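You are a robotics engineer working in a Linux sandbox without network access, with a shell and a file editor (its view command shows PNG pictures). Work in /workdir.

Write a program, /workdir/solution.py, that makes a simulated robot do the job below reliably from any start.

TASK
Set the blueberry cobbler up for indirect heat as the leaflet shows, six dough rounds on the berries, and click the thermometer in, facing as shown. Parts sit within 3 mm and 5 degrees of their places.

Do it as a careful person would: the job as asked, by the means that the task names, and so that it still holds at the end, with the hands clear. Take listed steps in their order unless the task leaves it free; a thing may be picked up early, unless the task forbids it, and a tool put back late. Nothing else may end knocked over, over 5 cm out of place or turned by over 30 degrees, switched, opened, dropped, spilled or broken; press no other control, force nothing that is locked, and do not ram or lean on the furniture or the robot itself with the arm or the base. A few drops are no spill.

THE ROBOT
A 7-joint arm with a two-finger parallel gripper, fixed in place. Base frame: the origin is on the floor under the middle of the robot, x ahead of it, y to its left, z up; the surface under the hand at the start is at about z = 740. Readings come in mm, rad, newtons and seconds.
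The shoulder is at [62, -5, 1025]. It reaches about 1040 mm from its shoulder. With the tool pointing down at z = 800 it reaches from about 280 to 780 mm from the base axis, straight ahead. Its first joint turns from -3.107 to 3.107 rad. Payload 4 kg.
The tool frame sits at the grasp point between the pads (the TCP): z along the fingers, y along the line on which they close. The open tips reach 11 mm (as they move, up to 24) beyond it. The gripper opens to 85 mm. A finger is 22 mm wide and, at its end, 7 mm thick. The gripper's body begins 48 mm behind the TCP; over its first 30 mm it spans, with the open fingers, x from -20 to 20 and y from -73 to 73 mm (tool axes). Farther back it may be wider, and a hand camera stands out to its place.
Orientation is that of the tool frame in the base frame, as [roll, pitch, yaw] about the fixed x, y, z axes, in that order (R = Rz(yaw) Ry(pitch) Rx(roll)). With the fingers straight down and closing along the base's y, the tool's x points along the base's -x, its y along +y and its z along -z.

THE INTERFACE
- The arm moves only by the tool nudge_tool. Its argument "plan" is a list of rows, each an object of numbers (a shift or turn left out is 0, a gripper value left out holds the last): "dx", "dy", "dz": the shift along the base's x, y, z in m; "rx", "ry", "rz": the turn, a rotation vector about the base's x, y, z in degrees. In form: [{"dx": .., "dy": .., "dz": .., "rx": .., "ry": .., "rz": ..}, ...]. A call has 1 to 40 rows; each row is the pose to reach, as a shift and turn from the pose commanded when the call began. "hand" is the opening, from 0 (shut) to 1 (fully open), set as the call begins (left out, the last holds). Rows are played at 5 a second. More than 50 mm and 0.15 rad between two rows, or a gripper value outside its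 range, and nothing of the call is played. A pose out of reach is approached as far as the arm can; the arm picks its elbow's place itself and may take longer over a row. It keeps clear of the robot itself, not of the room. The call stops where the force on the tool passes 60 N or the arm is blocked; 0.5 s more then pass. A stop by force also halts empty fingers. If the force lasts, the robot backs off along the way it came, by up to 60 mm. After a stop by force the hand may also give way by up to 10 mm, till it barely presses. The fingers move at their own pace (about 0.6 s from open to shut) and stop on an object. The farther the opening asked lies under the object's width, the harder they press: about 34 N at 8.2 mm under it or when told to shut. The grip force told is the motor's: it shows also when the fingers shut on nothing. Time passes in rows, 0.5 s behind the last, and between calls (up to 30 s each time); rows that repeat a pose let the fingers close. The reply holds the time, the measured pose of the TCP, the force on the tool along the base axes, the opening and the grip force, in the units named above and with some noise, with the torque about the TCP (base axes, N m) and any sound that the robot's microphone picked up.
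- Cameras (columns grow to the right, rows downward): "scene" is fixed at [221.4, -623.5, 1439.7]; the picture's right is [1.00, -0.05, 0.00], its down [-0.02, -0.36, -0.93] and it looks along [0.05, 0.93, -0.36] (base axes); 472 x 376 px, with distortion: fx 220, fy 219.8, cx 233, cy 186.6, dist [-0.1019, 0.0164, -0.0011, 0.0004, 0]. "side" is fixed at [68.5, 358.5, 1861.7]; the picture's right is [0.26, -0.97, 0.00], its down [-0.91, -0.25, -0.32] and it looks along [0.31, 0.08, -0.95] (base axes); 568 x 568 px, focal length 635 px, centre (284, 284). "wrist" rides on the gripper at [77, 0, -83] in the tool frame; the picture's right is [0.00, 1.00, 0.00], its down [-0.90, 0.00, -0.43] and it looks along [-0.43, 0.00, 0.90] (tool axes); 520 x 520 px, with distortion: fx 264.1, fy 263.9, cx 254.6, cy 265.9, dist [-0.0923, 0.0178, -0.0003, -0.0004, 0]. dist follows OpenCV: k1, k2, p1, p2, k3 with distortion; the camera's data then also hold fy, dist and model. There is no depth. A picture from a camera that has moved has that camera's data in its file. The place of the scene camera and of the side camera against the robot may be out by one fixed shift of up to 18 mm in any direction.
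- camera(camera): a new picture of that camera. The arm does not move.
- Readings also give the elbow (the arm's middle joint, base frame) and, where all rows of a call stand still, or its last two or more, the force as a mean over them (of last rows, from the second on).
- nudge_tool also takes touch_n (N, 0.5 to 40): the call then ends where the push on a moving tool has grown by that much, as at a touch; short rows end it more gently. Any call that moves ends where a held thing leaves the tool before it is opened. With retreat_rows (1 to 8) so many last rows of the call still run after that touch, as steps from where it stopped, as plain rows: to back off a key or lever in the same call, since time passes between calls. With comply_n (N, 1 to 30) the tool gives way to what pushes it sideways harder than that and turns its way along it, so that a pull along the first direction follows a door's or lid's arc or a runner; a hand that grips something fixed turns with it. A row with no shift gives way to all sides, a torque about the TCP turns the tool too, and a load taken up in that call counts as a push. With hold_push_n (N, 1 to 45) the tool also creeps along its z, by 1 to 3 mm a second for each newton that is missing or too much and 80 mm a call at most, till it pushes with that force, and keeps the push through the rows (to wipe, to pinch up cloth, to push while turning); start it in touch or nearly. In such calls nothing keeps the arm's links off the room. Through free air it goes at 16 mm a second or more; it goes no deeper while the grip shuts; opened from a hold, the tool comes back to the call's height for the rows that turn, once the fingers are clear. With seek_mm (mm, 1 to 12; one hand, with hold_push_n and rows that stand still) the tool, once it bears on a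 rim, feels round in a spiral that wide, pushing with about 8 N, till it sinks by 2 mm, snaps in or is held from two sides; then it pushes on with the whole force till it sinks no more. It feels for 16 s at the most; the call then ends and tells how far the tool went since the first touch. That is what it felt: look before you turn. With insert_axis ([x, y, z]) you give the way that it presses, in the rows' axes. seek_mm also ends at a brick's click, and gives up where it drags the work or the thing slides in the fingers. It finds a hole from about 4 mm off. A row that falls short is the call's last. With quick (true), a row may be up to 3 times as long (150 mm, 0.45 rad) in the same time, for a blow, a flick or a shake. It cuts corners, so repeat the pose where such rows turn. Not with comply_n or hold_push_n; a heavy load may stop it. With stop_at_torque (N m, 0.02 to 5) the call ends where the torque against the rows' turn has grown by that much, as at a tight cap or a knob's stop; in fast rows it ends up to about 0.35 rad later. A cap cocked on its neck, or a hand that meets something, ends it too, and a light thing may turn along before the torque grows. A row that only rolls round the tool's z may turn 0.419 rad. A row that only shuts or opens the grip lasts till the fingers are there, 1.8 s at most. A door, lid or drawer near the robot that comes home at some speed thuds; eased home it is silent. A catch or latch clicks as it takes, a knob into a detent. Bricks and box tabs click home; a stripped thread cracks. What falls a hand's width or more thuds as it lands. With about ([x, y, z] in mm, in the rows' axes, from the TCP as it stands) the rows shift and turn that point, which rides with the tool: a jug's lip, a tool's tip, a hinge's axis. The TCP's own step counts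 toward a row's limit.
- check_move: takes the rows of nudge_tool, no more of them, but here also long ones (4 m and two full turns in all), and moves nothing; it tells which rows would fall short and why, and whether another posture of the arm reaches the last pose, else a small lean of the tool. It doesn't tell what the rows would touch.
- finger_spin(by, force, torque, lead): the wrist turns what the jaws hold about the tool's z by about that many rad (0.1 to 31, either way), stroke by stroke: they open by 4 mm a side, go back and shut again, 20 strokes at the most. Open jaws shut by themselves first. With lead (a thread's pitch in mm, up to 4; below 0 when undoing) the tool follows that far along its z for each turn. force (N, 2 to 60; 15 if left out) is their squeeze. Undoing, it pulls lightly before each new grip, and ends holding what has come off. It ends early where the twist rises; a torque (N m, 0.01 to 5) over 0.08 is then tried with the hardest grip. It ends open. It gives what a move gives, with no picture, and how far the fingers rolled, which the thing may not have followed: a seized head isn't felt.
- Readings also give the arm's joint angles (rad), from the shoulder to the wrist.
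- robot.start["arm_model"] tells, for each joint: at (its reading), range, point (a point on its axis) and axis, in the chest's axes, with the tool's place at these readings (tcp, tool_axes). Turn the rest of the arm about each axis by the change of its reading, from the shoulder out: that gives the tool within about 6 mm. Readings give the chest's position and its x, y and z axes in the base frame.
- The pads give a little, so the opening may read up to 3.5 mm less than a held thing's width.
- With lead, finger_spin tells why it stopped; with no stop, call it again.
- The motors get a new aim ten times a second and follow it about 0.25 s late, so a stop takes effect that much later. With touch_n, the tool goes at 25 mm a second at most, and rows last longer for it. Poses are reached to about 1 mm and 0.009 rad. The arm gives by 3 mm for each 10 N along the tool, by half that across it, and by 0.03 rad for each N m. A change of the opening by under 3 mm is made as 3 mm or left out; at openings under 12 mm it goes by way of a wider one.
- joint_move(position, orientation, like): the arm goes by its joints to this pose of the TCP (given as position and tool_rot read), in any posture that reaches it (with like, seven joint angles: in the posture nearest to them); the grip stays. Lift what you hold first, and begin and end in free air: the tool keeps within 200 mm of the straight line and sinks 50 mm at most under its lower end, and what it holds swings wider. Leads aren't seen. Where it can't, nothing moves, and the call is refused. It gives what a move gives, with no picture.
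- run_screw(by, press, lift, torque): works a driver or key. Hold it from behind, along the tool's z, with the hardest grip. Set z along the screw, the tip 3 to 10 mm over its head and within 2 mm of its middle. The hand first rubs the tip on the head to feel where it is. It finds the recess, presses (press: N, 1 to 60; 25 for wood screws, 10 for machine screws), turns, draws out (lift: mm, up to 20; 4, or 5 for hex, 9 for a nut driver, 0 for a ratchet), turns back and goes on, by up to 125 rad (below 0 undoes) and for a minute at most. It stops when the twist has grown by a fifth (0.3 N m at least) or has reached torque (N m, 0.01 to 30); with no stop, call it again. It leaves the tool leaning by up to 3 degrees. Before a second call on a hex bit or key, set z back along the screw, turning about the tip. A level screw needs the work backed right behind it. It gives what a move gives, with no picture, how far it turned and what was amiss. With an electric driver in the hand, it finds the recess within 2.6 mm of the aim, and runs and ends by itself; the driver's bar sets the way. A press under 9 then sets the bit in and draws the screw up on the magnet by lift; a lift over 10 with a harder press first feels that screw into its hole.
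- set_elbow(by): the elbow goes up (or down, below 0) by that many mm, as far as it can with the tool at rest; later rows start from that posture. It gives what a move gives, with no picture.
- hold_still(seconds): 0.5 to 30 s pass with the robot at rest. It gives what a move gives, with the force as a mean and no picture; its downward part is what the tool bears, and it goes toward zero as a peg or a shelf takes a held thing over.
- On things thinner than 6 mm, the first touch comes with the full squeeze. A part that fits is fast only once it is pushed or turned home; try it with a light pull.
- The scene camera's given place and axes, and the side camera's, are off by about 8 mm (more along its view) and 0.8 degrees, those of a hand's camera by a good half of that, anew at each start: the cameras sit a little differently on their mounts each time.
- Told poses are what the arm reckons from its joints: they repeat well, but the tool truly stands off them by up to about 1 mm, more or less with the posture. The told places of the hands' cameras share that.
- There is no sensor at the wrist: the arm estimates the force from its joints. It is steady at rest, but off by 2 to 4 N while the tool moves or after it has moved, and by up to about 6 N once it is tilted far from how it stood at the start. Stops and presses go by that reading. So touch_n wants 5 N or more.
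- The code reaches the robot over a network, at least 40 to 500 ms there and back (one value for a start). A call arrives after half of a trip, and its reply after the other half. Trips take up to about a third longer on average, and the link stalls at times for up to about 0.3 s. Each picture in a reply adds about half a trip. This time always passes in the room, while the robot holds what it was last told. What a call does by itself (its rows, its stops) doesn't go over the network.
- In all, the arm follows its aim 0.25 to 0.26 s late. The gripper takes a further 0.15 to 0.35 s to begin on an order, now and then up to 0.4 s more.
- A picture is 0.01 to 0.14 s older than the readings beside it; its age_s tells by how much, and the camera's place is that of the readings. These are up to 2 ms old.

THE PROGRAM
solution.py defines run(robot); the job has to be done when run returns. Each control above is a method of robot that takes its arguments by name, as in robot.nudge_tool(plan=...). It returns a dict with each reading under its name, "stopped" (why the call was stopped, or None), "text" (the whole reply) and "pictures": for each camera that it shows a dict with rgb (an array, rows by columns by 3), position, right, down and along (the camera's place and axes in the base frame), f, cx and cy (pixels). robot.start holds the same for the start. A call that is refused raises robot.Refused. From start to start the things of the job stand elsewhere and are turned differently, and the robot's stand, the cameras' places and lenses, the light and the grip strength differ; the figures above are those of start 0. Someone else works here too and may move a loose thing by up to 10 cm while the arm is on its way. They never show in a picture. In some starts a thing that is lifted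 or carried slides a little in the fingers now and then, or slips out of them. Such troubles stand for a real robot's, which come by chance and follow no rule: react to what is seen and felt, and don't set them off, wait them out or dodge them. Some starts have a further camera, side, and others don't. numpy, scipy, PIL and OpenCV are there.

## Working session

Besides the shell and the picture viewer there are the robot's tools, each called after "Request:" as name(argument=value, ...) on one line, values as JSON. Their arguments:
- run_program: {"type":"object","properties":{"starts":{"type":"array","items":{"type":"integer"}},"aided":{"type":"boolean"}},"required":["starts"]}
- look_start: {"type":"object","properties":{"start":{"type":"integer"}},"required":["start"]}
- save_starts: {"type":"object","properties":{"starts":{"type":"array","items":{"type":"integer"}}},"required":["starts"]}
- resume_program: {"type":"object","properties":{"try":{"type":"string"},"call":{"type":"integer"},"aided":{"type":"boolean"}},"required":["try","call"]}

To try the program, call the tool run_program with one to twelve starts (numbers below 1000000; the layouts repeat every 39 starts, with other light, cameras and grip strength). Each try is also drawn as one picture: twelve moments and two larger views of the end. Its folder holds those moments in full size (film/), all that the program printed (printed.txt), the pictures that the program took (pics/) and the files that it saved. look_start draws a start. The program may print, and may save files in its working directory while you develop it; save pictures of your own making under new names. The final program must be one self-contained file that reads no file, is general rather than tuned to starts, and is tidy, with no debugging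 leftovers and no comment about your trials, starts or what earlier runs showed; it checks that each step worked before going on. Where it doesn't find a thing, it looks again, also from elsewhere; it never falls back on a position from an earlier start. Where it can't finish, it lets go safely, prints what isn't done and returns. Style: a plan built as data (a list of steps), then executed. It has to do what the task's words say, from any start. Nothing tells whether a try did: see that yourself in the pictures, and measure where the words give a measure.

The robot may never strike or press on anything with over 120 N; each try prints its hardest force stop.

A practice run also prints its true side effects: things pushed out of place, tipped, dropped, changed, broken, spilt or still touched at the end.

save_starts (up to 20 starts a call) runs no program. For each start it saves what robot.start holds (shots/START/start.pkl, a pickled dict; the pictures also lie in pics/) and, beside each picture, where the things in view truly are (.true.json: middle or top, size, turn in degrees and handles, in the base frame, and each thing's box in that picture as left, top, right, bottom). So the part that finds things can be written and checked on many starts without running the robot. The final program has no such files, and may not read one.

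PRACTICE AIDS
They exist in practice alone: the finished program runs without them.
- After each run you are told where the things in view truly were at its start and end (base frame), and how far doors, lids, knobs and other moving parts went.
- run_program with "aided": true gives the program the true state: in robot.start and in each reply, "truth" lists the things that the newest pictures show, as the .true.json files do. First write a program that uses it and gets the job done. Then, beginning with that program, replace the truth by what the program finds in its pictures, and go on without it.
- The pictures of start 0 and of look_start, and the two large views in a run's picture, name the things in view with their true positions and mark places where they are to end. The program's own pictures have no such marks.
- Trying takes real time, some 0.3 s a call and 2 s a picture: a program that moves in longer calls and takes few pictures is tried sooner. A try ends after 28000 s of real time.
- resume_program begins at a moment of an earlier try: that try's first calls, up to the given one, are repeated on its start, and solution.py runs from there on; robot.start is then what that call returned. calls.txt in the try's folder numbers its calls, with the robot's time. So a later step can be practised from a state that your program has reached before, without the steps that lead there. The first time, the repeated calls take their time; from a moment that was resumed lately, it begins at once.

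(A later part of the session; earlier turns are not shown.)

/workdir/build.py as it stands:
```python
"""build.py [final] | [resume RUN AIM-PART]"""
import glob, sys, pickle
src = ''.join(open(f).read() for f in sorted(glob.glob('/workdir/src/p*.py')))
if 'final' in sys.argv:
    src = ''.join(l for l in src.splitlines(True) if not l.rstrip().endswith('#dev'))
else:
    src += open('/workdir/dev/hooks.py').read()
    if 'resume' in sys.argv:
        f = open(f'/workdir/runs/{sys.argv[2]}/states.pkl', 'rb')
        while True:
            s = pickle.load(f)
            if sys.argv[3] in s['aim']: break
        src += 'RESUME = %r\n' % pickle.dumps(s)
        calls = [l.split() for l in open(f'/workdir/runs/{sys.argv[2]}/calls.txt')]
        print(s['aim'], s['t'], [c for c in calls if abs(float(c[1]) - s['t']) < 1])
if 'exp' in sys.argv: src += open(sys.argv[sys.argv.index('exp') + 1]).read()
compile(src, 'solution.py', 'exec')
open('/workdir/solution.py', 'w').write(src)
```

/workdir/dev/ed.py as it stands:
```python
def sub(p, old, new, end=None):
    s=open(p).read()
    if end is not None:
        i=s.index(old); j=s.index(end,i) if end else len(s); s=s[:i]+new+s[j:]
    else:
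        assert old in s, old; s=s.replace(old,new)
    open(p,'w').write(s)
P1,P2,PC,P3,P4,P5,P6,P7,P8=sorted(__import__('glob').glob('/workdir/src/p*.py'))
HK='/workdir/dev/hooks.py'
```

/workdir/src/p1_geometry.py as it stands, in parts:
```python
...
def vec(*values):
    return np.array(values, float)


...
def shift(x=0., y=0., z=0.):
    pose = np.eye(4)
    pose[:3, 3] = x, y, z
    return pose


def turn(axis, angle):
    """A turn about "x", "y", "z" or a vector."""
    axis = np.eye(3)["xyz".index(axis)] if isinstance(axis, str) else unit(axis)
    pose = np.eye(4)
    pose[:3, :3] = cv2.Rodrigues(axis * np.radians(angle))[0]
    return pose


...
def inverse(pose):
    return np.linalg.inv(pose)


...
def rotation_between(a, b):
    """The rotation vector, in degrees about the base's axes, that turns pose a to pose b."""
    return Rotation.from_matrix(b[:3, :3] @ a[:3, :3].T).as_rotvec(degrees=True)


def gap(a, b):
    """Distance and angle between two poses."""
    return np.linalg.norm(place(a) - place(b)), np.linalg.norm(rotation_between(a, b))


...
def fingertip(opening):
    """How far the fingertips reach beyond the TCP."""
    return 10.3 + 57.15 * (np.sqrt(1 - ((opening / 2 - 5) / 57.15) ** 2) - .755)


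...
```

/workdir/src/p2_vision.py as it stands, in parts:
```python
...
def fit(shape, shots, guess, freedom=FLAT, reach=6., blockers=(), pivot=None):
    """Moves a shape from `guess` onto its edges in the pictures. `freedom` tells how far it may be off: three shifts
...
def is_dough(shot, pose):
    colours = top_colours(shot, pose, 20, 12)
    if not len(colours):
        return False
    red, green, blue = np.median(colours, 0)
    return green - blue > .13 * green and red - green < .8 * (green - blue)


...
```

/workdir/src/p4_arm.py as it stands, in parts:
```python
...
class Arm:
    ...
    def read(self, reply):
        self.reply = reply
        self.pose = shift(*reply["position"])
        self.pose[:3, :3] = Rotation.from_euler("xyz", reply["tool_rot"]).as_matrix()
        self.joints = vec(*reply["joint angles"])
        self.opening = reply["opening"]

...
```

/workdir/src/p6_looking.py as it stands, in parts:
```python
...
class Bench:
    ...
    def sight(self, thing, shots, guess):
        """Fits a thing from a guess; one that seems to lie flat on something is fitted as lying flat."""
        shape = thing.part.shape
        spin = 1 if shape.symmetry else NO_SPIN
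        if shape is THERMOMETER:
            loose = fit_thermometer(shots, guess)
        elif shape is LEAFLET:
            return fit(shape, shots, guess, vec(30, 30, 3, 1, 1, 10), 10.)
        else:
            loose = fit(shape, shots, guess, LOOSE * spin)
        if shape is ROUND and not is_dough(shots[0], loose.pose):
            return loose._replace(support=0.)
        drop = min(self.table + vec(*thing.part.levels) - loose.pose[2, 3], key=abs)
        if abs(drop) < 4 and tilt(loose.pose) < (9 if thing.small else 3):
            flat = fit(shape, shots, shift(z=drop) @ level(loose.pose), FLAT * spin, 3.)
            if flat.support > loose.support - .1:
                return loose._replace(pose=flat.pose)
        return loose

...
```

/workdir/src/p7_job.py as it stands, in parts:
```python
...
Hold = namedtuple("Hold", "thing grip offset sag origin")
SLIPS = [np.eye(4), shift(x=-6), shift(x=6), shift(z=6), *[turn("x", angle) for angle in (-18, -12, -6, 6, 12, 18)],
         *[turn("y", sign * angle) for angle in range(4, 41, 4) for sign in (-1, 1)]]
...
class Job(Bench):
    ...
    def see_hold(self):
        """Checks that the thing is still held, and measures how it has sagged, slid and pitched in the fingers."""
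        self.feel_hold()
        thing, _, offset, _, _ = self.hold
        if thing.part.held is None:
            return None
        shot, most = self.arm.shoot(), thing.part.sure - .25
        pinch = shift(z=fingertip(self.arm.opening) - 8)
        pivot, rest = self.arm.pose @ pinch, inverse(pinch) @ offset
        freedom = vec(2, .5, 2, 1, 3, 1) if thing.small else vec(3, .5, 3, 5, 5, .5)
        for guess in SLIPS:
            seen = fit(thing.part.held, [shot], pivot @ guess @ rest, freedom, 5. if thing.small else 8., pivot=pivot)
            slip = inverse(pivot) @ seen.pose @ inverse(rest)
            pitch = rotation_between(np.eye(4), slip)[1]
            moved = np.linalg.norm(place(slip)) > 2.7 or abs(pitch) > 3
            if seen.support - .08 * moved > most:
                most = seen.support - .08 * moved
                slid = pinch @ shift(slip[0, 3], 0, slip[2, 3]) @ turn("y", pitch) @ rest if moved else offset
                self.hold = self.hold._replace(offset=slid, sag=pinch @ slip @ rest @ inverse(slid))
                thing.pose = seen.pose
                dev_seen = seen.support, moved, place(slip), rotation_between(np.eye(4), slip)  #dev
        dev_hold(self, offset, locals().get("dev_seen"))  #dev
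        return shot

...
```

```bash
cd /workdir; cat > /tmp/e.py <<'E'
exec(open('/workdir/dev/ed.py').read())
sub(P2,"return green - blue > .13 * green and red - green < .8 * (green - blue)","return green - blue > .05 * green and red - green < .6 * (green - blue)")
sub(P6,"""            return loose._replace(support=0.)
""","""            loose = loose._replace(support=.68 * loose.support)
""")
sub(P7,"""SLIPS = [np.eye(4), shift(x=-6)""","""WALL_SLIPS = [np.eye(4), shift(x=-6), shift(x=6), shift(z=6), *[turn("x", angle) for angle in (-18, -12, -6, 6, 12, 18)],
              *[turn("y", sign * angle) for angle in range(4, 41, 4) for sign in (-1, 1)]]
DIAL_SLIPS = [np.eye(4), *[shift(**{axis: by}) for axis in "xz" for by in (-5, 5)],
              *[turn("y", pitch) @ turn("z", spin) for pitch in range(-30, 31, 10) for spin in range(-21, 22, 7)]]
""","STACK = ")
sub(P7,"""        pinch = shift(z=fingertip(self.arm.opening) - 8)
""","""        if thing.small:
            pinch, slips, freedom = offset, DIAL_SLIPS, vec(2, .5, 2, 1, 3, 3)
        else:
            pinch, slips, freedom = shift(z=fingertip(self.arm.opening) - 8), WALL_SLIPS, vec(3, .5, 3, 5, 5, .5)
        pivot, rest = self.arm.pose @ pinch, inverse(pinch) @ offset
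        for guess in slips:
            seen = fit(thing.part.held, [shot], pivot @ guess @ rest, freedom, 5. if thing.small else 8., pivot=pivot)
            slip = inverse(pivot) @ seen.pose @ inverse(rest)
            lasting = slip if thing.small else (shift(slip[0, 3], 0, slip[2, 3])
                                                @ turn("y", rotation_between(np.eye(4), slip)[1]))
            slide, twisted = gap(np.eye(4), lasting)
            moved = slide > 2.7 or twisted > 3
            if seen.support - .08 * moved > most:
                most = seen.support - .08 * moved
                slid = pinch @ lasting @ rest if moved else offset
""","                self.hold = self.hold._replace(offset=slid")
E
python3 /tmp/e.py; sed -n '/def see_hold/,/def way_to/p' src/p7_job.py; python3 build.py
```

```text
    def see_hold(self):
        """Checks that the thing is still held, and measures how it has sagged, slid and pitched in the fingers."""
        self.feel_hold()
        thing, _, offset, _, _ = self.hold
        if thing.part.held is None:
            return None
        shot, most = self.arm.shoot(), thing.part.sure - .25
        if thing.small:
            pinch, slips, freedom = offset, DIAL_SLIPS, vec(2, .5, 2, 1, 3, 3)
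        else:
            pinch, slips, freedom = shift(z=fingertip(self.arm.opening) - 8), WALL_SLIPS, vec(3, .5, 3, 5, 5, .5)
        pivot, rest = self.arm.pose @ pinch, inverse(pinch) @ offset
        for guess in slips:
            seen = fit(thing.part.held, [shot], pivot @ guess @ rest, freedom, 5. if thing.small else 8., pivot=pivot)
            slip = inverse(pivot) @ seen.pose @ inverse(rest)
            lasting = slip if thing.small else (shift(slip[0, 3], 0, slip[2, 3])
                                                @ turn("y", rotation_between(np.eye(4), slip)[1]))
            slide, twisted = gap(np.eye(4), lasting)
            moved = slide > 2.7 or twisted > 3
            if seen.support - .08 * moved > most:
                most = seen.support - .08 * moved
                slid = pinch @ lasting @ rest if moved else offset
                self.hold = self.hold._replace(offset=slid, sag=pinch @ slip @ rest @ inverse(slid))
                thing.pose = seen.pose
                dev_seen = seen.support, moved, place(slip), rotation_between(np.eye(4), slip)  #dev
        dev_hold(self, offset, locals().get("dev_seen"))  #dev
        return shot

    def way_to(self, goal):
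```

Request:
run_program(starts=[3,35,20,1], aided=true)

```text
start 3: the program ran to its end; ended at 497 s after 318 calls; force stops 0; side effects: none; picture: runs/020_start3/film.png
truly, at the start (base frame, mm): iron baking grate middle [452.0, -446.0, 757.0], turned 177.0 degrees; heat shield middle [763.0, -410.0, 750.0], turned -86.0 degrees; wire trivet middle [146.0, -566.0, 755.0], turned -121.0 degrees; blueberry dish middle [204.0, -243.0, 766.0], turned 174.0 degrees; dough round middle [588.0, -182.0, 756.0], turned -6.0 degrees; dough round middle [481.0, -210.0, 758.0], turned -160.0 degrees; dough round middle [389.0, -185.0, 758.0], turned -49.0 degrees; dough round middle [598.0, -281.0, 757.0], turned 90.0 degrees; dough round middle [468.0, -293.0, 758.0], turned 88.0 degrees; dough round middle [401.0, -280.0, 758.0], turned -68.0 degrees; grate thermometer middle [841.0, -329.0, 767.0], turned 105.0 degrees; floured board middle [479.0, -247.0, 744.0], turned 177.0 degrees; wooden block middle [735.0, -225.0, 751.0], turned -180.0 degrees
truly, at the end (base frame, mm): iron baking grate middle [452.0, -446.0, 757.0], turned 177.0 degrees; heat shield middle [465.0, -445.0, 767.0], turned -3.0 degrees; wire trivet middle [457.0, -445.0, 776.0], turned 177.0 degrees; blueberry dish middle [204.0, -243.0, 766.0], turned 174.0 degrees; dough round middle [588.0, -182.0, 756.0], turned -6.0 degrees; dough round middle [481.0, -210.0, 758.0], turned -160.0 degrees; dough round middle [389.0, -185.0, 758.0], turned -49.0 degrees; dough round middle [598.0, -281.0, 757.0], turned 90.0 degrees; dough round middle [468.0, -293.0, 758.0], turned 88.0 degrees; dough round middle [401.0, -280.0, 758.0], turned -68.0 degrees; grate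 thermometer middle [656.0, -250.0, 748.0], turned 163.0 degrees; floured board middle [479.0, -247.0, 744.0], turned 177.0 degrees; leaflet middle [503.0, -680.0, 873.0], turned 179.0 degrees; wooden block middle [735.0, -225.0, 751.0], turned -180.0 degrees
Trouble with the trivet in the shield: the trivet doesn't come to sit in its place.
Trouble with the trivet in the shield: the trivet doesn't come to sit in its place.
Trouble with the trivet in the shield: the trivet isn't in the fingers.
Trouble with the trivet in the shield: the trivet isn't where it was.
Trouble with the trivet in the shield: the trivet isn't where it was.
Trouble with the trivet in the shield: the trivet isn't to be found.
Not done: the trivet in the shield; the dish on the trivet; the front middle dough round; the front left dough round; the front right dough round; the back middle dough round; the back left dough round; the back right dough round; the thermometer clicked in, facing the front; the last look over the cobbler.

start 35: the program ran to its end; ended at 1196 s after 741 calls; force stops 0; side effects: none; picture: runs/020_start35/film.png
truly, at the start (base frame, mm): iron baking grate middle [494.0, 422.0, 757.0], turned 84.0 degrees; heat shield middle [493.0, 724.0, 750.0], turned 4.0 degrees; wire trivet middle [525.0, 131.0, 755.0], turned -96.0 degrees; blueberry dish middle [317.0, 27.0, 766.0], turned 101.0 degrees; dough round middle [317.0, 345.0, 758.0], turned -25.0 degrees; dough round middle [325.0, 837.0, 750.0], turned -174.0 degrees; dough round middle [242.0, 364.0, 758.0], turned -113.0 degrees; dough round middle [289.0, 591.0, 750.0], turned -51.0 degrees; dough round middle [330.0, 413.0, 758.0], turned 5.0 degrees; dough round middle [274.0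, 239.0, 750.0], turned -137.0 degrees; grate thermometer middle [238.0, 422.0, 756.0], turned 36.0 degrees; floured board middle [293.0, 411.0, 744.0], turned -87.0 degrees; wooden block middle [275.0, 685.0, 751.0], turned -90.0 degrees
truly, at the end (base frame, mm): iron baking grate middle [494.0, 422.0, 757.0], turned 84.0 degrees; heat shield middle [493.0, 409.0, 767.0], turned 84.0 degrees; wire trivet middle [492.0, 409.0, 776.0], turned -96.0 degrees; blueberry dish middle [493.0, 410.0, 817.0], turned -96.0 degrees; dough round middle [465.0, 413.0, 835.0], turned -77.0 degrees; dough round middle [522.0, 407.0, 835.0], turned 103.0 degrees; dough round middle [470.0, 470.0, 835.0], turned -140.0 degrees; dough round middle [526.0, 463.0, 835.0], turned 10.0 degrees; dough round middle [459.0, 358.0, 835.0], turned 73.0 degrees; dough round middle [515.0, 349.0, 835.0], turned -120.0 degrees; grate thermometer middle [680.0, 131.0, 748.0], turned -138.0 degrees; leaflet middle [761.0, 452.0, 873.0], turned -85.0 degrees; gas valve middle [485.0, -150.0, 764.0], turned -56.0 degrees; floured board middle [293.0, 411.0, 744.0], turned -87.0 degrees; gas valve middle [415.0, -150.0, 764.0], turned -73.0 degrees; gas valve middle [345.0, -150.0, 764.0], turned -90.0 degrees
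Trouble with the trivet in the shield: the trivet isn't where it was.
Trouble with the trivet in the shield: the trivet isn't in the fingers.
Trouble with the trivet in the shield: the trivet doesn't come to sit in its place.
Trouble with the trivet in the shield: the trivet doesn't come to sit in its place.
Trouble with the dish on the trivet: the dish doesn't come to sit in its place.
Trouble with the thermometer clicked in, facing the front: there is no way to take the thermometer.
Trouble with the thermometer clicked in, facing the front: there is no way to take the thermometer.
Trouble with the thermometer clicked in, facing the front: there is no way to take the thermometer.
Trouble with the thermometer clicked in, facing the front: there is no way to take the thermometer.
Trouble with the thermometer clicked in, facing the front: there is no way to take the thermometer.
Trouble with the thermometer clicked in, facing the front: there is no way to take the thermometer.
Not done: the thermometer clicked in, facing the front; the last look over the cobbler.

start 20: the program ran to its end; ended at 677 s after 512 calls; force stops 0; side effects: none; picture: runs/020_start20/film.png
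truly, at the start (base frame, mm): iron baking grate middle [640.0, 135.0, 757.0], turned -92.0 degrees; heat shield middle [659.0, 434.0, 750.0], turned -80.0 degrees; wire trivet middle [721.0, -280.0, 755.0], turned -87.0 degrees; blueberry dish middle [442.0, -196.0, 766.0], turned -89.0 degrees; dough round middle [395.0, 301.0, 756.0], turned 126.0 degrees; dough round middle [490.0, 92.0, 758.0], turned 67.0 degrees; dough round middle [461.0, -16.0, 750.0], turned 58.0 degrees; dough round middle [403.0, 479.0, 750.0], turned 31.0 degrees; dough round middle [487.0, 257.0, 758.0], turned -64.0 degrees; dough round middle [672.0, -91.0, 750.0], turned -92.0 degrees; grate thermometer middle [485.0, 524.0, 748.0], turned -83.0 degrees; floured board middle [447.0, 173.0, 744.0], turned -95.0 degrees; wooden block middle [425.0, 385.0, 751.0], turned -90.0 degrees
truly, at the end (base frame, mm): iron baking grate middle [640.0, 135.0, 757.0], turned -92.0 degrees; heat shield middle [640.0, 149.0, 767.0], turned -92.0 degrees; wire trivet middle [616.0, 140.0, 774.0], turned -92.0 degrees; blueberry dish middle [442.0, -196.0, 766.0], turned -89.0 degrees; dough round middle [395.0, 301.0, 756.0], turned 126.0 degrees; dough round middle [490.0, 92.0, 758.0], turned 67.0 degrees; dough round middle [461.0, -16.0, 750.0], turned 58.0 degrees; dough round middle [403.0, 479.0, 750.0], turned 31.0 degrees; dough round middle [487.0, 257.0, 758.0], turned -64.0 degrees; dough round middle [672.0, -91.0, 750.0], turned -92.0 degrees; grate thermometer middle [485.0, 524.0, 748.0], turned -83.0 degrees; floured board middle [447.0, 173.0, 744.0], turned -95.0 degrees; leaflet middle [892.0, 217.0, 873.0], turned -87.0 degrees; wooden block middle [425.0, 385.0, 751.0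], turned -90.0 degrees
Trouble with the trivet in the shield: the trivet doesn't come to sit in its place.
Trouble with the trivet in the shield: the trivet doesn't come to sit in its place.
Trouble with the trivet in the shield: the trivet doesn't come to sit in its place.
Trouble with the trivet in the shield: the trivet doesn't come to sit in its place.
Trouble with the trivet in the shield: the trivet doesn't come to sit in its place.
Trouble with the trivet in the shield: the trivet doesn't come to sit in its place.
Not done: the trivet in the shield; the dish on the trivet; the front middle dough round; the front left dough round; the front right dough round; the back middle dough round; the back left dough round; the back right dough round; the thermometer clicked in, facing the front; the last look over the cobbler.

start 1: the program ran to its end; ended at 668 s after 394 calls; force stops 0; side effects: none; picture: runs/020_start1/film.png
truly, at the start (base frame, mm): iron baking grate middle [547.0, 419.0, 757.0], turned -88.0 degrees; heat shield middle [535.0, 743.0, 750.0], turned 102.0 degrees; wire trivet middle [596.0, 60.0, 755.0], turned 16.0 degrees; blueberry dish middle [358.0, 108.0, 766.0], turned -84.0 degrees; dough round middle [302.0, 572.0, 754.0], turned 134.0 degrees; dough round middle [489.0, 207.0, 750.0], turned -22.0 degrees; dough round middle [323.0, 341.0, 758.0], turned 121.0 degrees; dough round middle [342.0, 778.0, 750.0], turned 153.0 degrees; dough round middle [388.0, 507.0, 758.0], turned -54.0 degrees; dough round middle [586.0, 215.0, 750.0], turned -46.0 degrees; grate thermometer middle [393.0, 570.0, 752.0], turned 6.0 degrees; floured board middle [341.0, 439.0, 744.0], turned -92.0 degrees; wooden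 block middle [325.0, 685.0, 751.0], turned -90.0 degrees
truly, at the end (base frame, mm): iron baking grate middle [547.0, 420.0, 757.0], turned -88.0 degrees; heat shield middle [547.0, 435.0, 767.0], turned 92.0 degrees; wire trivet middle [547.0, 432.0, 776.0], turned 93.0 degrees; blueberry dish middle [547.0, 433.0, 817.0], turned 92.0 degrees; dough round middle [518.0, 488.0, 835.0], turned 104.0 degrees; dough round middle [521.0, 375.0, 835.0], turned -88.0 degrees; dough round middle [519.0, 432.0, 835.0], turned 72.0 degrees; dough round middle [575.0, 433.0, 835.0], turned 87.0 degrees; dough round middle [578.0, 378.0, 835.0], turned -53.0 degrees; dough round middle [574.0, 491.0, 835.0], turned -21.0 degrees; grate thermometer middle [474.0, 285.0, 798.0], turned -87.0 degrees; floured board middle [341.0, 439.0, 744.0], turned -92.0 degrees; leaflet middle [797.0, 416.0, 873.0], turned -97.0 degrees; wooden block middle [325.0, 685.0, 751.0], turned -90.0 degrees
Done.
```

```bash
cd /workdir; sed -n '/== the trivet/,$p' runs/020_start3/log.txt | cut -c1-190 | head -70
```

```text
== the trivet in the shield t 139.40
    seek trivet (0.99 0.99 0.71 0.65 0.49 0.40)
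  #22 top trivet [ 145.1 -565.2  741.4] tilt 0.0 err [-0.9  0.8  1.4] yaw -0.3 truetilt 0
  grip trivet lean 0 (0.00 0.06 0.02)
  near 0.81 (0.63 0.13)
  #23 near trivet [ 145.2 -565.4  741.4] tilt 0.0 err [-0.8  0.6  1.4] yaw -0.3 truetilt 0
  shut 48.10 41.70 (-0.70 -0.20 0.10) [-0.3 -0.3  0.7]
  #24 hold (0.82 False [-0.   0.8  0.2] [ 0.1 -0.8  0.3]) 48.10 41.60 err [-1.4  0.5  1.6] yaw -0.6 truetilt 0
  way (20 0 -62 0 0.60) 16.63
  #25 hold (0.78 False [0.3 0.5 0.1] [-0.4 -0.4 -0. ]) 48.10 41.60 err [-0.9  1.   1.1] yaw -0.3 truetilt 0
  lowered [ 0.1 -0.  -1.3] 3.60
  grate 0.99 (0.19 0.00)
  #26 sits heat shield (0 0) 0.50 miss 1.84 [-1.7 -0.2] err [ 3.1  1.7 -0.4] yaw 0.7 truetilt 0
  #26 sits trivet (0 0) 0.90 miss 3.98 [-1.8 -0.8] err [-1.   0.7  1. ] yaw -0.0 truetilt 0
    seek trivet (0.86)
  #27 top trivet [ 462.7 -447.4  761.8] tilt 2.0 err [-0.7  0.5  0.8] yaw 0.1 truetilt 0
  grip trivet lean 0 (0.00 0.05 0.02)
  near 0.80 (0.64 1.01)
  #28 near trivet [ 462.8 -447.5  762.3] tilt 1.0 err [-1.   0.6  1.3] yaw 0.3 truetilt 0
  shut 48.10 42.10 (-0.30 0.10 2.40) [ 0.3  0.7 -0.4]
  #29 hold (0.74 False [-0.5  0.6  0.5] [ 0.6 -0.7 -0.2]) 48.10 41.30 err [-1.2  1.1  1. ] yaw 0.4 truetilt 0
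  way (0 0 0 0 1) 20.00
  #30 hold (0.83 False [-0.5  0.4  0.4] [ 0.5 -0.1 -0.3]) 48.10 41.40 err [-1.3  1.3  0.9] yaw 0.0 truetilt 1
  lowered [-0.1 -1.  -1. ] 4.80
  grate 0.98 (0.04 0.03)
  #31 sits heat shield (0 0) 0.50 miss 1.83 [-1.7 -0.2] err [2.4 2.1 0.3] yaw 0.9 truetilt 0
    seek trivet (0.86)
  #32 top trivet [ 463.4 -446.9  761.5] tilt 2.2 err [0.  1.1 0.5] yaw -0.5 truetilt 0
  grip trivet lean 0 (0.00 0.06 0.02)
  near 0.82 (0.91 0.88)
  #33 near trivet [ 463.6 -446.7  762.2] tilt 1.5 err [0.  1.3 1.2] yaw -0.4 truetilt 0
  shut 48.10 42.00 (-0.50 0.30 2.50) [-0.3  0.   0.1]
  #34 hold (0.77 False [-0.   0.3  0.6] [ 0.7 -0.8 -0.1]) 48.10 41.80 err [-0.8  1.1  0.5] yaw 0.1 truetilt 0
  way (0 0 0 0 1) 19.81
  #35 hold (0.79 False [-0.   0.2  0.1] [ 0.6 -0.3 -0.1]) 48.10 41.60 err [-1.2  1.1  1.4] yaw 0.1 truetilt 1
  lowered [ 0.3 -0.8 -0.3] 5.00
  grate 0.99 (0.33 0.00)
  #36 sits heat shield (0 0) 0.75 miss 8.64 [-2.4  2. ] err [-2.1  2.1 -5.1] yaw -0.1 truetilt 0
  #36 sits trivet (0 0) 0.90 miss 4.56 [-1.4 -0.5] err [-0.5  0.7  0.8] yaw -0.3 truetilt 0
    seek trivet (0.80)
  #37 top trivet [ 463.1 -447.   761.8] tilt 2.3 err [-0.4  0.7  0.7] yaw 0.3 truetilt 0
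  grip trivet lean 0 (0.00 0.05 0.02)
  near 0.81 (1.09 1.42)
  #38 near trivet [ 463.6 -447.1  762. ] tilt 1.5 err [-0.  1.  1.] yaw 0.1 truetilt 0
  shut 48.10 42.00 (0.90 0.50 2.60) [ 0.2 -0.3 -0.1]
  #39 hold (0.73 False [0.4 0.6 0.1] [ 1.2 -1.2 -0.5]) 48.10 41.50 err [-1.4  1.1  0.9] yaw 0.2 truetilt 0
  way (0 0 0 0 1) 20.00
  #40 hold (0.77 False [-0.3  0.3 -0. ] [ 1.2 -0.9 -0.5]) 48.10 42.10 err [-1.2  1.3  0.7] yaw 0.6 truetilt 2
  lowered [-0.3 -0.5 -1.2] 3.90
  grate 0.98 (0.20 0.01)
  #41 sits heat shield (0 0) 0.56 miss 8.57 [-2.2  1.9] err [-0.5  4.1  0. ] yaw -0.1 truetilt 0
  #41 sits trivet (0 0) 0.92 miss 3.86 [-1.8  0.2] err [-1.1  0.4  1.1] yaw -0.4 truetilt 0
!! Trouble with the trivet in the shield: the trivet doesn't come to sit in its place.
    seek trivet (0.83)
  #42 top trivet [ 461.5 -446.4  763.4] tilt 0.0 err [-2.5  0.6  2.4] yaw -0.4 truetilt 0
  grip trivet lean 0 (0.00 0.05 0.02)
  near 0.85 (1.33 0.47)
  #43 near trivet [ 461.7 -446.4  762.1] tilt 0.4 err [-2.3  0.7  1.1] yaw -0.2 truetilt 0
  shut 48.10 41.70 (-1.60 0.40 3.30) [-0.4  0.6  1. ]
  #44 hold (0.76 False [-0.7  0.6 -0. ] [-0.8 -0.7 -0.4]) 48.10 42.10 err [-1.3  1.3  0.7] yaw 0.1 truetilt 0
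  way (0 0 0 0 1) 20.00
  #45 hold (0.78 False [-1.1  0.3  0.2] [-0.8 -0.4 -0.3]) 48.10 41.10 err [-1.2  1.6  0.9] yaw 0.2 truetilt 0
  lowered [ 0.4 -0.1 -1.3] 2.30
  grate 0.99 (0.19 0.04)
  #46 sits heat shield (0 0) 0.40 miss 8.63 [-2.4  2. ] err [-0.6  2.6  4.1] yaw -0.9 truetilt 0
    seek trivet (0.77)
  #47 top trivet [ 461.4 -445.   763.4] tilt 0.0 err [-1.6  1.   2.4] yaw 0.3 truetilt 0
  grip trivet lean 0 (0.00 0.05 0.02)
  near 0.90 (1.08 0.36)
  #48 near trivet [ 461.4 -444.9  763.4] tilt 0.0 err [-1.6  1.1  2.4] yaw 0.4 truetilt 0
```

```bash
cd /workdir; sed -n '/== the trivet/,$p' runs/020_start20/log.txt | cut -c1-190 | head -60
```

```text
== the trivet in the shield t 90.80
    seek trivet (0.99 0.98 0.98 0.69 0.64 0.43)
  #15 top trivet [ 720.  -279.9  740.8] tilt 0.0 err [-1.   0.1  0.8] yaw 0.3 truetilt 0
  grip trivet lean 12 (0.12 0.04 0.02)
  near 0.93 (0.45 0.11)
  #16 near trivet [ 719.8 -279.9  740.8] tilt 0.0 err [-1.2  0.1  0.8] yaw 0.3 truetilt 0
  shut 48.10 40.80 (-0.80 0.70 1.00) [ 0.2 -0.5 -0.2]
  #17 hold (0.83 False [-0.2  0.2  1.5] [0.3 0.4 0.3]) 48.10 40.60 err [-0.4 -0.1 -0.8] yaw 0.5 truetilt 0
  way (20 0 -6 0 1) 20.00
  #18 hold (0.73 False [-0.3  0.7  0.2] [-0.2  0.2  0.2]) 48.10 40.40 err [-1.  -0.2  0.4] yaw -0.2 truetilt 0
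  lowered [ 0.2  1.  -1. ] 4.30
  grate 0.99 (0.08 0.01)
  #19 sits heat shield (0 0) 0.55 miss 1.24 [-1.2  0.2] err [ 0.5 -0.5 -3.9] yaw 1.4 truetilt 0
  #19 sits trivet (0 0) 0.82 miss 1.94 [-1.2  0.4] err [-1.5 -0.   1.8] yaw 0.4 truetilt 0
    seek trivet (0.89)
  #20 top trivet [639.2 152.3 762.8] tilt 0.0 err [-0.8  2.3  1.8] yaw 0.4 truetilt 0
  grip trivet lean 0 (0.00 0.03 0.01)
  near 0.83 (1.19 1.22)
  #21 near trivet [639.1 151.7 761.7] tilt 1.2 err [-1.   2.   0.6] yaw 0.5 truetilt 0
  shut 48.10 41.00 (-1.10 1.30 4.00) [-0.2 -0.  -0.5]
  #22 hold (0.77 False [-0.9 -0.1  1.1] [ 0.1 -0.  -0.3]) 48.10 40.80 err [-1.7  0.7 -0.4] yaw 0.9 truetilt 0
  way (0 0 0 0 1) 20.00
  #23 hold (0.84 False [-0.8 -0.4  1.1] [ 0.1 -0.1 -0.2]) 48.10 41.20 err [-1.2  0.6 -0.3] yaw 0.3 truetilt 1
  lowered [ 0.5  0.1 -0.5] 3.10
  grate 0.99 (0.22 0.01)
  #24 sits heat shield (0 0) 0.73 miss 8.47 [-3.2  0.3] err [-2.5  0.6 -6. ] yaw -0.0 truetilt 0
  #24 sits trivet (0 0) 0.90 miss 3.57 [-0.6  0.9] err [-0.9  0.5  0.2] yaw 0.0 truetilt 0
    seek trivet (0.89)
  #25 top trivet [639.6 151.7 762.8] tilt 0.0 err [-0.4  1.7  1.8] yaw -0.2 truetilt 0
  grip trivet lean 0 (0.00 0.03 0.01)
  near 0.89 (1.21 1.28)
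  #26 near trivet [639.6 151.7 762.8] tilt 0.0 err [-0.4  1.7  1.8] yaw -0.2 truetilt 0
  shut 48.10 40.30 (0.10 1.70 0.50) [-0.  -0.1 -0. ]
  #27 hold (0.85 False [-0.1  0.8  0.7] [ 0.4 -0.1  0.2]) 48.10 40.80 err [-0.5  0.   1.4] yaw -0.4 truetilt 0
  way (0 0 0 0 1) 20.00
  #28 hold (0.84 False [-0.3  0.6  0.5] [ 0.4 -0.   0.2]) 48.10 40.90 err [-0.3  0.1  1. ] yaw -0.3 truetilt 0
  lowered [1.  0.  0.1] 4.50
  grate 0.99 (0.26 0.06)
  #29 sits heat shield (0 0) 0.56 miss 8.52 [-3.4  0.1] err [-0.6  3.1  1.8] yaw -0.2 truetilt 0
    seek trivet (0.94)
  #30 top trivet [637.2 148.6 762.8] tilt 0.0 err [-0.8 -0.4  1.8] yaw -0.2 truetilt 0
  grip trivet lean 0 (0.00 0.03 0.01)
  near 0.90 (0.94 0.40)
  #31 near trivet [637.4 148.6 762.8] tilt 0.0 err [-0.6 -0.4  1.8] yaw -0.2 truetilt 0
  shut 48.10 40.90 (0.40 1.10 -0.10) [-0.6  0.8 -0.1]
  #32 hold (0.90 False [0.7 0.8 0.9] [ 0.6 -0.  -0.1]) 48.10 40.80 err [ 0.7 -0.7  1.3] yaw -0.3 truetilt 0
  way (0 0 0 0 1) 20.00
  #33 hold (0.85 False [-0.4  0.3  1.2] [0.2 0.5 0.1]) 48.10 40.40 err [-0.4  0.3  1.3] yaw -0.0 truetilt 1
  lowered [ 0.4 -0.2 -0. ] 4.40
  grate 0.99 (0.15 0.05)
  #34 sits heat shield (0 0) 0.61 miss 4.89 [-0.9  2.1] err [0.4 1.  1.8] yaw 0.9 truetilt 0
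  #34 sits trivet (0 0) 0.87 miss 4.58 [-2.8 -0.8] err [-0.8 -0.3  1.8] yaw -0.3 truetilt 0
!! Trouble with the trivet in the shield: the trivet doesn't come to sit in its place.
    seek trivet (0.92)
  #35 top trivet [636.7 148.8 762.8] tilt 0.0 err [-1.3 -0.2  1.8] yaw -0.3 truetilt 0
  grip trivet lean 0 (0.00 0.03 0.01)
  near 0.89 (0.98 0.35)
  #36 near trivet [637.1 148.9 762.8] tilt 0.0 err [-0.9 -0.1  1.8] yaw -0.3 truetilt 0
  shut 48.10 41.50 (-1.90 0.40 0.50) [-0.3 -0.4  0.1]
  #37 hold (0.87 False [-0.2  1.   0.4] [ 0.3  0.2 -0.1]) 48.10 40.40 err [-0.5  0.   1.1] yaw -0.4 truetilt 0
```

```bash
cd /workdir; grep -h "^grate" runs/0{16,18,19,20}*/log.txt | cut -c1-100; for n in shield trivet dish round; do echo $n; grep -h "sits.*$n" runs/0{18,19,20}*/log.txt | grep -o "err.*" | tr -d '[]' | awk '{print $4}' | sort -n | uniq -c | tr '\n' ';' | tr -s ' '; echo; done; sed -n '/== the trivet/,/== the front/p' runs/020_start35/log.txt | grep -E "sits|!!|lost|==|near|top" | cut -c1-150 | head -80
```

```text
grate [545.3 507.8 739.4] 89.02 0.91 (0.18 0.80) 9
grate [545.2 507.7 739.8] 88.97 0.91 (0.14 0.83) 9
grate [ 452.5 -445.3  739.4] 2.26 0.93 (0.26 0.86) 9
grate [ 450.6 -446.1  740.8] 177.16 0.95 (0.84 0.22) 11
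grate [ 450.3 -446.2  739.8] 177.09 0.95 (0.84 0.23) 9
grate [ 450.4 -446.1  739.9] 177.11 0.94 (0.84 0.22) 9
grate [ 450.4 -446.   740.5] 177.06 0.93 (0.84 0.21) 9
grate [ 450.4 -446.1  740.2] 177.13 0.95 (0.86 0.24) 9
grate [ 450.4 -446.1  740.2] 177.10 0.94 (0.86 0.28) 9
grate [547.1 419.2 739.7] 92.01 0.95 (0.28 0.83) 9
grate [639.4 135.4 740.8] 87.95 0.93 (0.29 0.87) 9
grate [ 450.6 -446.   741.4] 177.18 0.94 (0.85 0.20) 11
grate [494.1 422.9 740.3] 83.96 0.96 (0.90 0.36) 9
shield
 1 -7.5; 1 -7.3; 1 -7.; 2 -6.9; 1 -6.2; 1 -6.; 1 -5.1; 1 -3.9; 1 -3.6; 1 -2.1; 1 -1.5; 1 -1.4; 1 -1.3; 2 -1.; 1 -0.7; 1 -0.6; 2 -0.5; 1 -0.4; 1 0.; 1 0.2; 1 0.3; 2 0.4; 1 0.7; 2 0.8; 2 1.1; 4 1.3; 1 1.4; 12 1.8; 1 2.2; 2 2.4; 1 3.1; 1 3.6; 1 4.; 1 4.1;
trivet
 1 -0.7; 2 -0.4; 2 0.1; 2 0.2; 3 0.4; 1 0.5; 1 0.6; 4 0.7; 4 0.8; 2 0.9; 1 1.; 2 1.1; 1 1.2; 7 1.3; 1 1.5; 6 1.8; 1 2.1; 1 2.4; 1 3.8; 1 4.8;
dish
 2 0.4; 2 0.7; 3 0.8; 3 1.3; 1 1.8; 1 1.9; 1 2.; 2 2.1;
round
 6 0.4; 6 0.7; 27 0.8; 6 1.3;
== the trivet in the shield t 93.70
  #15 top trivet [525.4 131.5 740.3] tilt 0.0 err [0.4 0.5 0.3] yaw -0.3 truetilt 0
  near 0.32 (4.55 1.34)
!! Trouble with the trivet in the shield: the trivet isn't where it was.
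  #18 top trivet [508.7  77.7 740.3] tilt 0.0 err [-0.3 -0.3  0.3] yaw 0.0 truetilt 0
  near 0.92 (0.56 0.16)
  #19 near trivet [508.9  77.6 740.3] tilt 0.0 err [-0.1 -0.4  0.3] yaw 0.1 truetilt 0
    nudge 126.30 stopped in row 4: the force on the tool changed by ()  (9.38 0.25) (1.10 -1.00 1.10) 48.00 38.00
  #22 sits trivet (0 0) 0.85 miss 10.29 [-0.4  0.9] err [ 5.8  0.1 -0.4] yaw -0.4 truetilt 6
  #23 top trivet [488.9 410.5 769.2] tilt 6.5 err [2.6 0.8 0.1] yaw -0.1 truetilt 6
  near 0.81 (0.90 0.74)
  #24 near trivet [486.3 411.  769.4] tilt 6.6 err [0.  1.1 0.3] yaw -0.1 truetilt 6
  #27 sits heat shield (0 0) 0.79 miss 9.10 [ 2.3 -0.2] err [ 2.   1.1 -6.9] yaw -0.2 truetilt 0
  #27 sits trivet (0 0) 0.93 miss 3.57 [-0.6  1.5] err [0.  1.7 1.3] yaw -0.4 truetilt 0
  #28 top trivet [492.3 410.9 762.3] tilt 0.0 err [0.3 1.9 1.3] yaw -0.3 truetilt 0
  near 0.80 (1.28 1.25)
  #29 near trivet [492.1 410.  761.3] tilt 1.5 err [-0.1  1.4  0.3] yaw -0.0 truetilt 0
    nudge 174.80 stopped in row 6: the held thing left the tool; th ()  (0.46 0.00) (0.70 0.30 -1.20) 30.00 0.10
  lost 30.00 0.10
!! Trouble with the trivet in the shield: the trivet isn't in the fingers.
  #31 top trivet [492.8 411.1 760.9] tilt 1.8 err [-0.2  1.5 -0.1] yaw -0.1 truetilt 0
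  near 0.85 (0.96 0.50)
  #32 near trivet [492.3 411.3 761.3] tilt 1.4 err [-0.7  1.7  0.3] yaw -0.0 truetilt 0
    nudge 202.20 stopped in row 3: the force on the tool changed by ()  (9.51 0.22) (1.70 0.50 1.80) 48.00 37.90
  #35 sits heat shield (0 0) 0.60 miss 9.09 [ 2.3 -0.3] err [-0.7  2.2  1.8] yaw 0.6 truetilt 0
  #35 sits trivet (0 0) 0.87 miss 12.60 [5.5 0.2] err [-0.4  1.1  0.1] yaw -0.2 truetilt 6
  #36 top trivet [498.7 409.5 769.2] tilt 6.9 err [0.1 1.2 0.1] yaw -0.5 truetilt 6
  near 0.86 (0.54 0.92)
  #37 near trivet [498.6 409.9 769.5] tilt 6.4 err [0.  1.4 0.4] yaw -0.4 truetilt 6
  #40 sits heat shield (0 0) 0.47 miss 9.10 [ 2.4 -0.2] err [3.  2.  2.2] yaw 0.9 truetilt 0
  #40 sits trivet (0 0) 0.90 miss 2.56 [1.3 1.3] err [-0.1  1.4  1.3] yaw 0.2 truetilt 0
  #41 top trivet [494.1 410.3 761.4] tilt 3.1 err [-0.7  1.4  0.4] yaw 0.5 truetilt 0
  near 0.81 (1.02 3.11)
  #42 near trivet [493.6 409.8 761.2] tilt 1.5 err [-0.5  1.2  0.2] yaw 0.6 truetilt 0
  #45 sits heat shield (0 0) 0.59 miss 9.09 [ 2.3 -0.1] err [1.4 5.5 3.6] yaw 0.8 truetilt 0
  #45 sits trivet (0 0) 0.87 miss 3.81 [ 2.  -0.3] err [-0.2  1.3  0.4] yaw -0.1 truetilt 0
  #46 top trivet [494.3 407.6 762.3] tilt 0.0 err [-0.7 -0.4  1.3] yaw -0.3 truetilt 0
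  near 0.90 (0.94 0.54)
  #47 near trivet [494.4 407.5 762.3] tilt 0.0 err [-0.6 -0.5  1.3] yaw -0.3 truetilt 0
  #50 sits heat shield (0 0) 0.83 miss 5.77 [-0.9 -1.5] err [-1.3 -1.3 -3.6] yaw -0.0 truetilt 0
  #50 sits trivet (0 0) 0.91 miss 5.11 [2.8 1.8] err [0.5 2.  1.3] yaw -0.3 truetilt 0
!! Trouble with the trivet in the shield: the trivet doesn't come to sit in its place.
  #51 top trivet [495.6 411.1 762.3] tilt 0.0 err [0.6 2.1 1.3] yaw -0.3 truetilt 0
  near 0.81 (1.13 1.30)
  #52 near trivet [495.4 410.3 761.6] tilt 1.4 err [0.4 1.7 0.6] yaw -0.3 truetilt 0
  #55 sits heat shield (0 0) 0.64 miss 4.48 [ 0.3 -4.4] err [-0.2 -4.3  1.3] yaw -0.2 truetilt 0
  #56 top trivet [491.8 409.  761.2] tilt 2.5 err [-0.1  1.7  0.2] yaw -0.2 truetilt 0
  near 0.83 (0.80 1.29)
  #57 near trivet [492.3 410.  762.3] tilt 0.0 err [0.3 2.  1.3] yaw -0.2 truetilt 0
  #60 sits heat shield (0 0) 0.59 miss 4.60 [ 0.4 -4.5] err [-3.2 -7.1 -1.5] yaw -0.9 truetilt 0
  #60 sits trivet (0 0) 0.90 miss 2.74 [ 0.7 -2.2] err [0.1 2.  1.3] yaw 0.5 truetilt 0
  #61 top trivet [493.3 406.2 761.1] tilt 1.9 err [0.3 1.7 0.1] yaw 0.4 truetilt 0
  near 0.81 (0.85 0.67)
  #62 near trivet [493.2 406.6 761.2] tilt 1.2 err [0.3 1.9 0.2] yaw 0.4 truetilt 0
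  #65 sits heat shield (0 0) 0.65 miss 0.47 [0.4 0.1] err [ 0.2 -0.1  1.3] yaw -0.2 truetilt 0
  #65 sits trivet (0 0) 0.94 miss 4.15 [ 0.1 -3. ] err [-0.2  1.2  0.2] yaw -0.4 truetilt 0
  #66 top trivet [492.8 406.  761.3] tilt 1.8 err [-0.2  1.4  0.3] yaw -0.3 truetilt 0
  near 0.87 (0.96 0.56)
  #67 near trivet [492.8 406.1 761.3] tilt 1.3 err [-0.2  1.5  0.3] yaw -0.3 truetilt 0
  #70 sits heat shield (0 0) 0.65 miss 4.43 [1.3 0.1] err [ 0.9 -0.3 -0.5] yaw 0.5 truetilt 0
  #70 sits trivet (0 0) 0.93 miss 3.05 [-0.3 -0.7] err [0.3 0.7 0.1] yaw 0.4 truetilt 0
!! Trouble with the trivet in the shield: the trivet doesn't come to sit in its place.
  #71 top trivet [492.6 408.5 760.9] tilt 1.9 err [ 0.5  1.  -0.1] yaw 0.2 truetilt 0
  near 0.85 (0.32 0.83)
  #72 near trivet [492.6 408.5 761.2] tilt 1.4 err [0.7 0.9 0.2] yaw 0.2 truetilt 0
  #75 sits heat shield (0 0) 0.55 miss 4.37 [1.3 0.1] err [2.4 7.1 3.1] yaw -0.2 truetilt 0
  #75 sits trivet (0 0) 0.90 miss 1.68 [0.3 1.4] err [0.  1.3 1.3] yaw -0.6 truetilt 0
== the dish on the trivet t 435.90
  #76 top dish [317.5  26.9 740.3] tilt 0.0 err [ 0.5 -0.1  0.3] yaw -0.1 truetilt 0
  near 0.90 (1.07 0.51)
  #77 near dish [317.8  26.3 739.4] tilt 0.5 err [ 0.9 -0.9 -0.6] yaw -0.1 truetilt 0
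  #80 sits dish (0 0) 0.92 miss 3.76 [2.7 2.2] err [0.5 0.3 1.3] yaw 0.3 truetilt 0
  #81 top dish [495.4 411.8 792.3] tilt 0.0 err [0.4 0.8 1.3] yaw 0.4 truetilt 0
  near 0.86 (1.97 0.25)
  #82 near dish [495.2 412.8 790.2] tilt 0.2 err [ 0.2  1.8 -0.8] yaw 0.3 truetilt 0
  #86 top dish [496.1 409.2 792.3] tilt 0.0 err [0.1 0.2 1.3] yaw -0.2 truetilt 0
  near 0.86 (2.38 0.22)
  #87 near dish [496.1 410.5 789.6] tilt 0.5 err [-0.1  1.6 -1.4] yaw -0.3 truetilt 0
  #90 sits dish (0 0) 0.88 miss 2.80 [-2.1 -0.1] err [-0.4  0.1  1.3] yaw 0.3 truetilt 0
  #91 top dish [490.6 409.2 792.3] tilt 0.0 err [-0.4  0.2  1.3] yaw 0.3 truetilt 0
```

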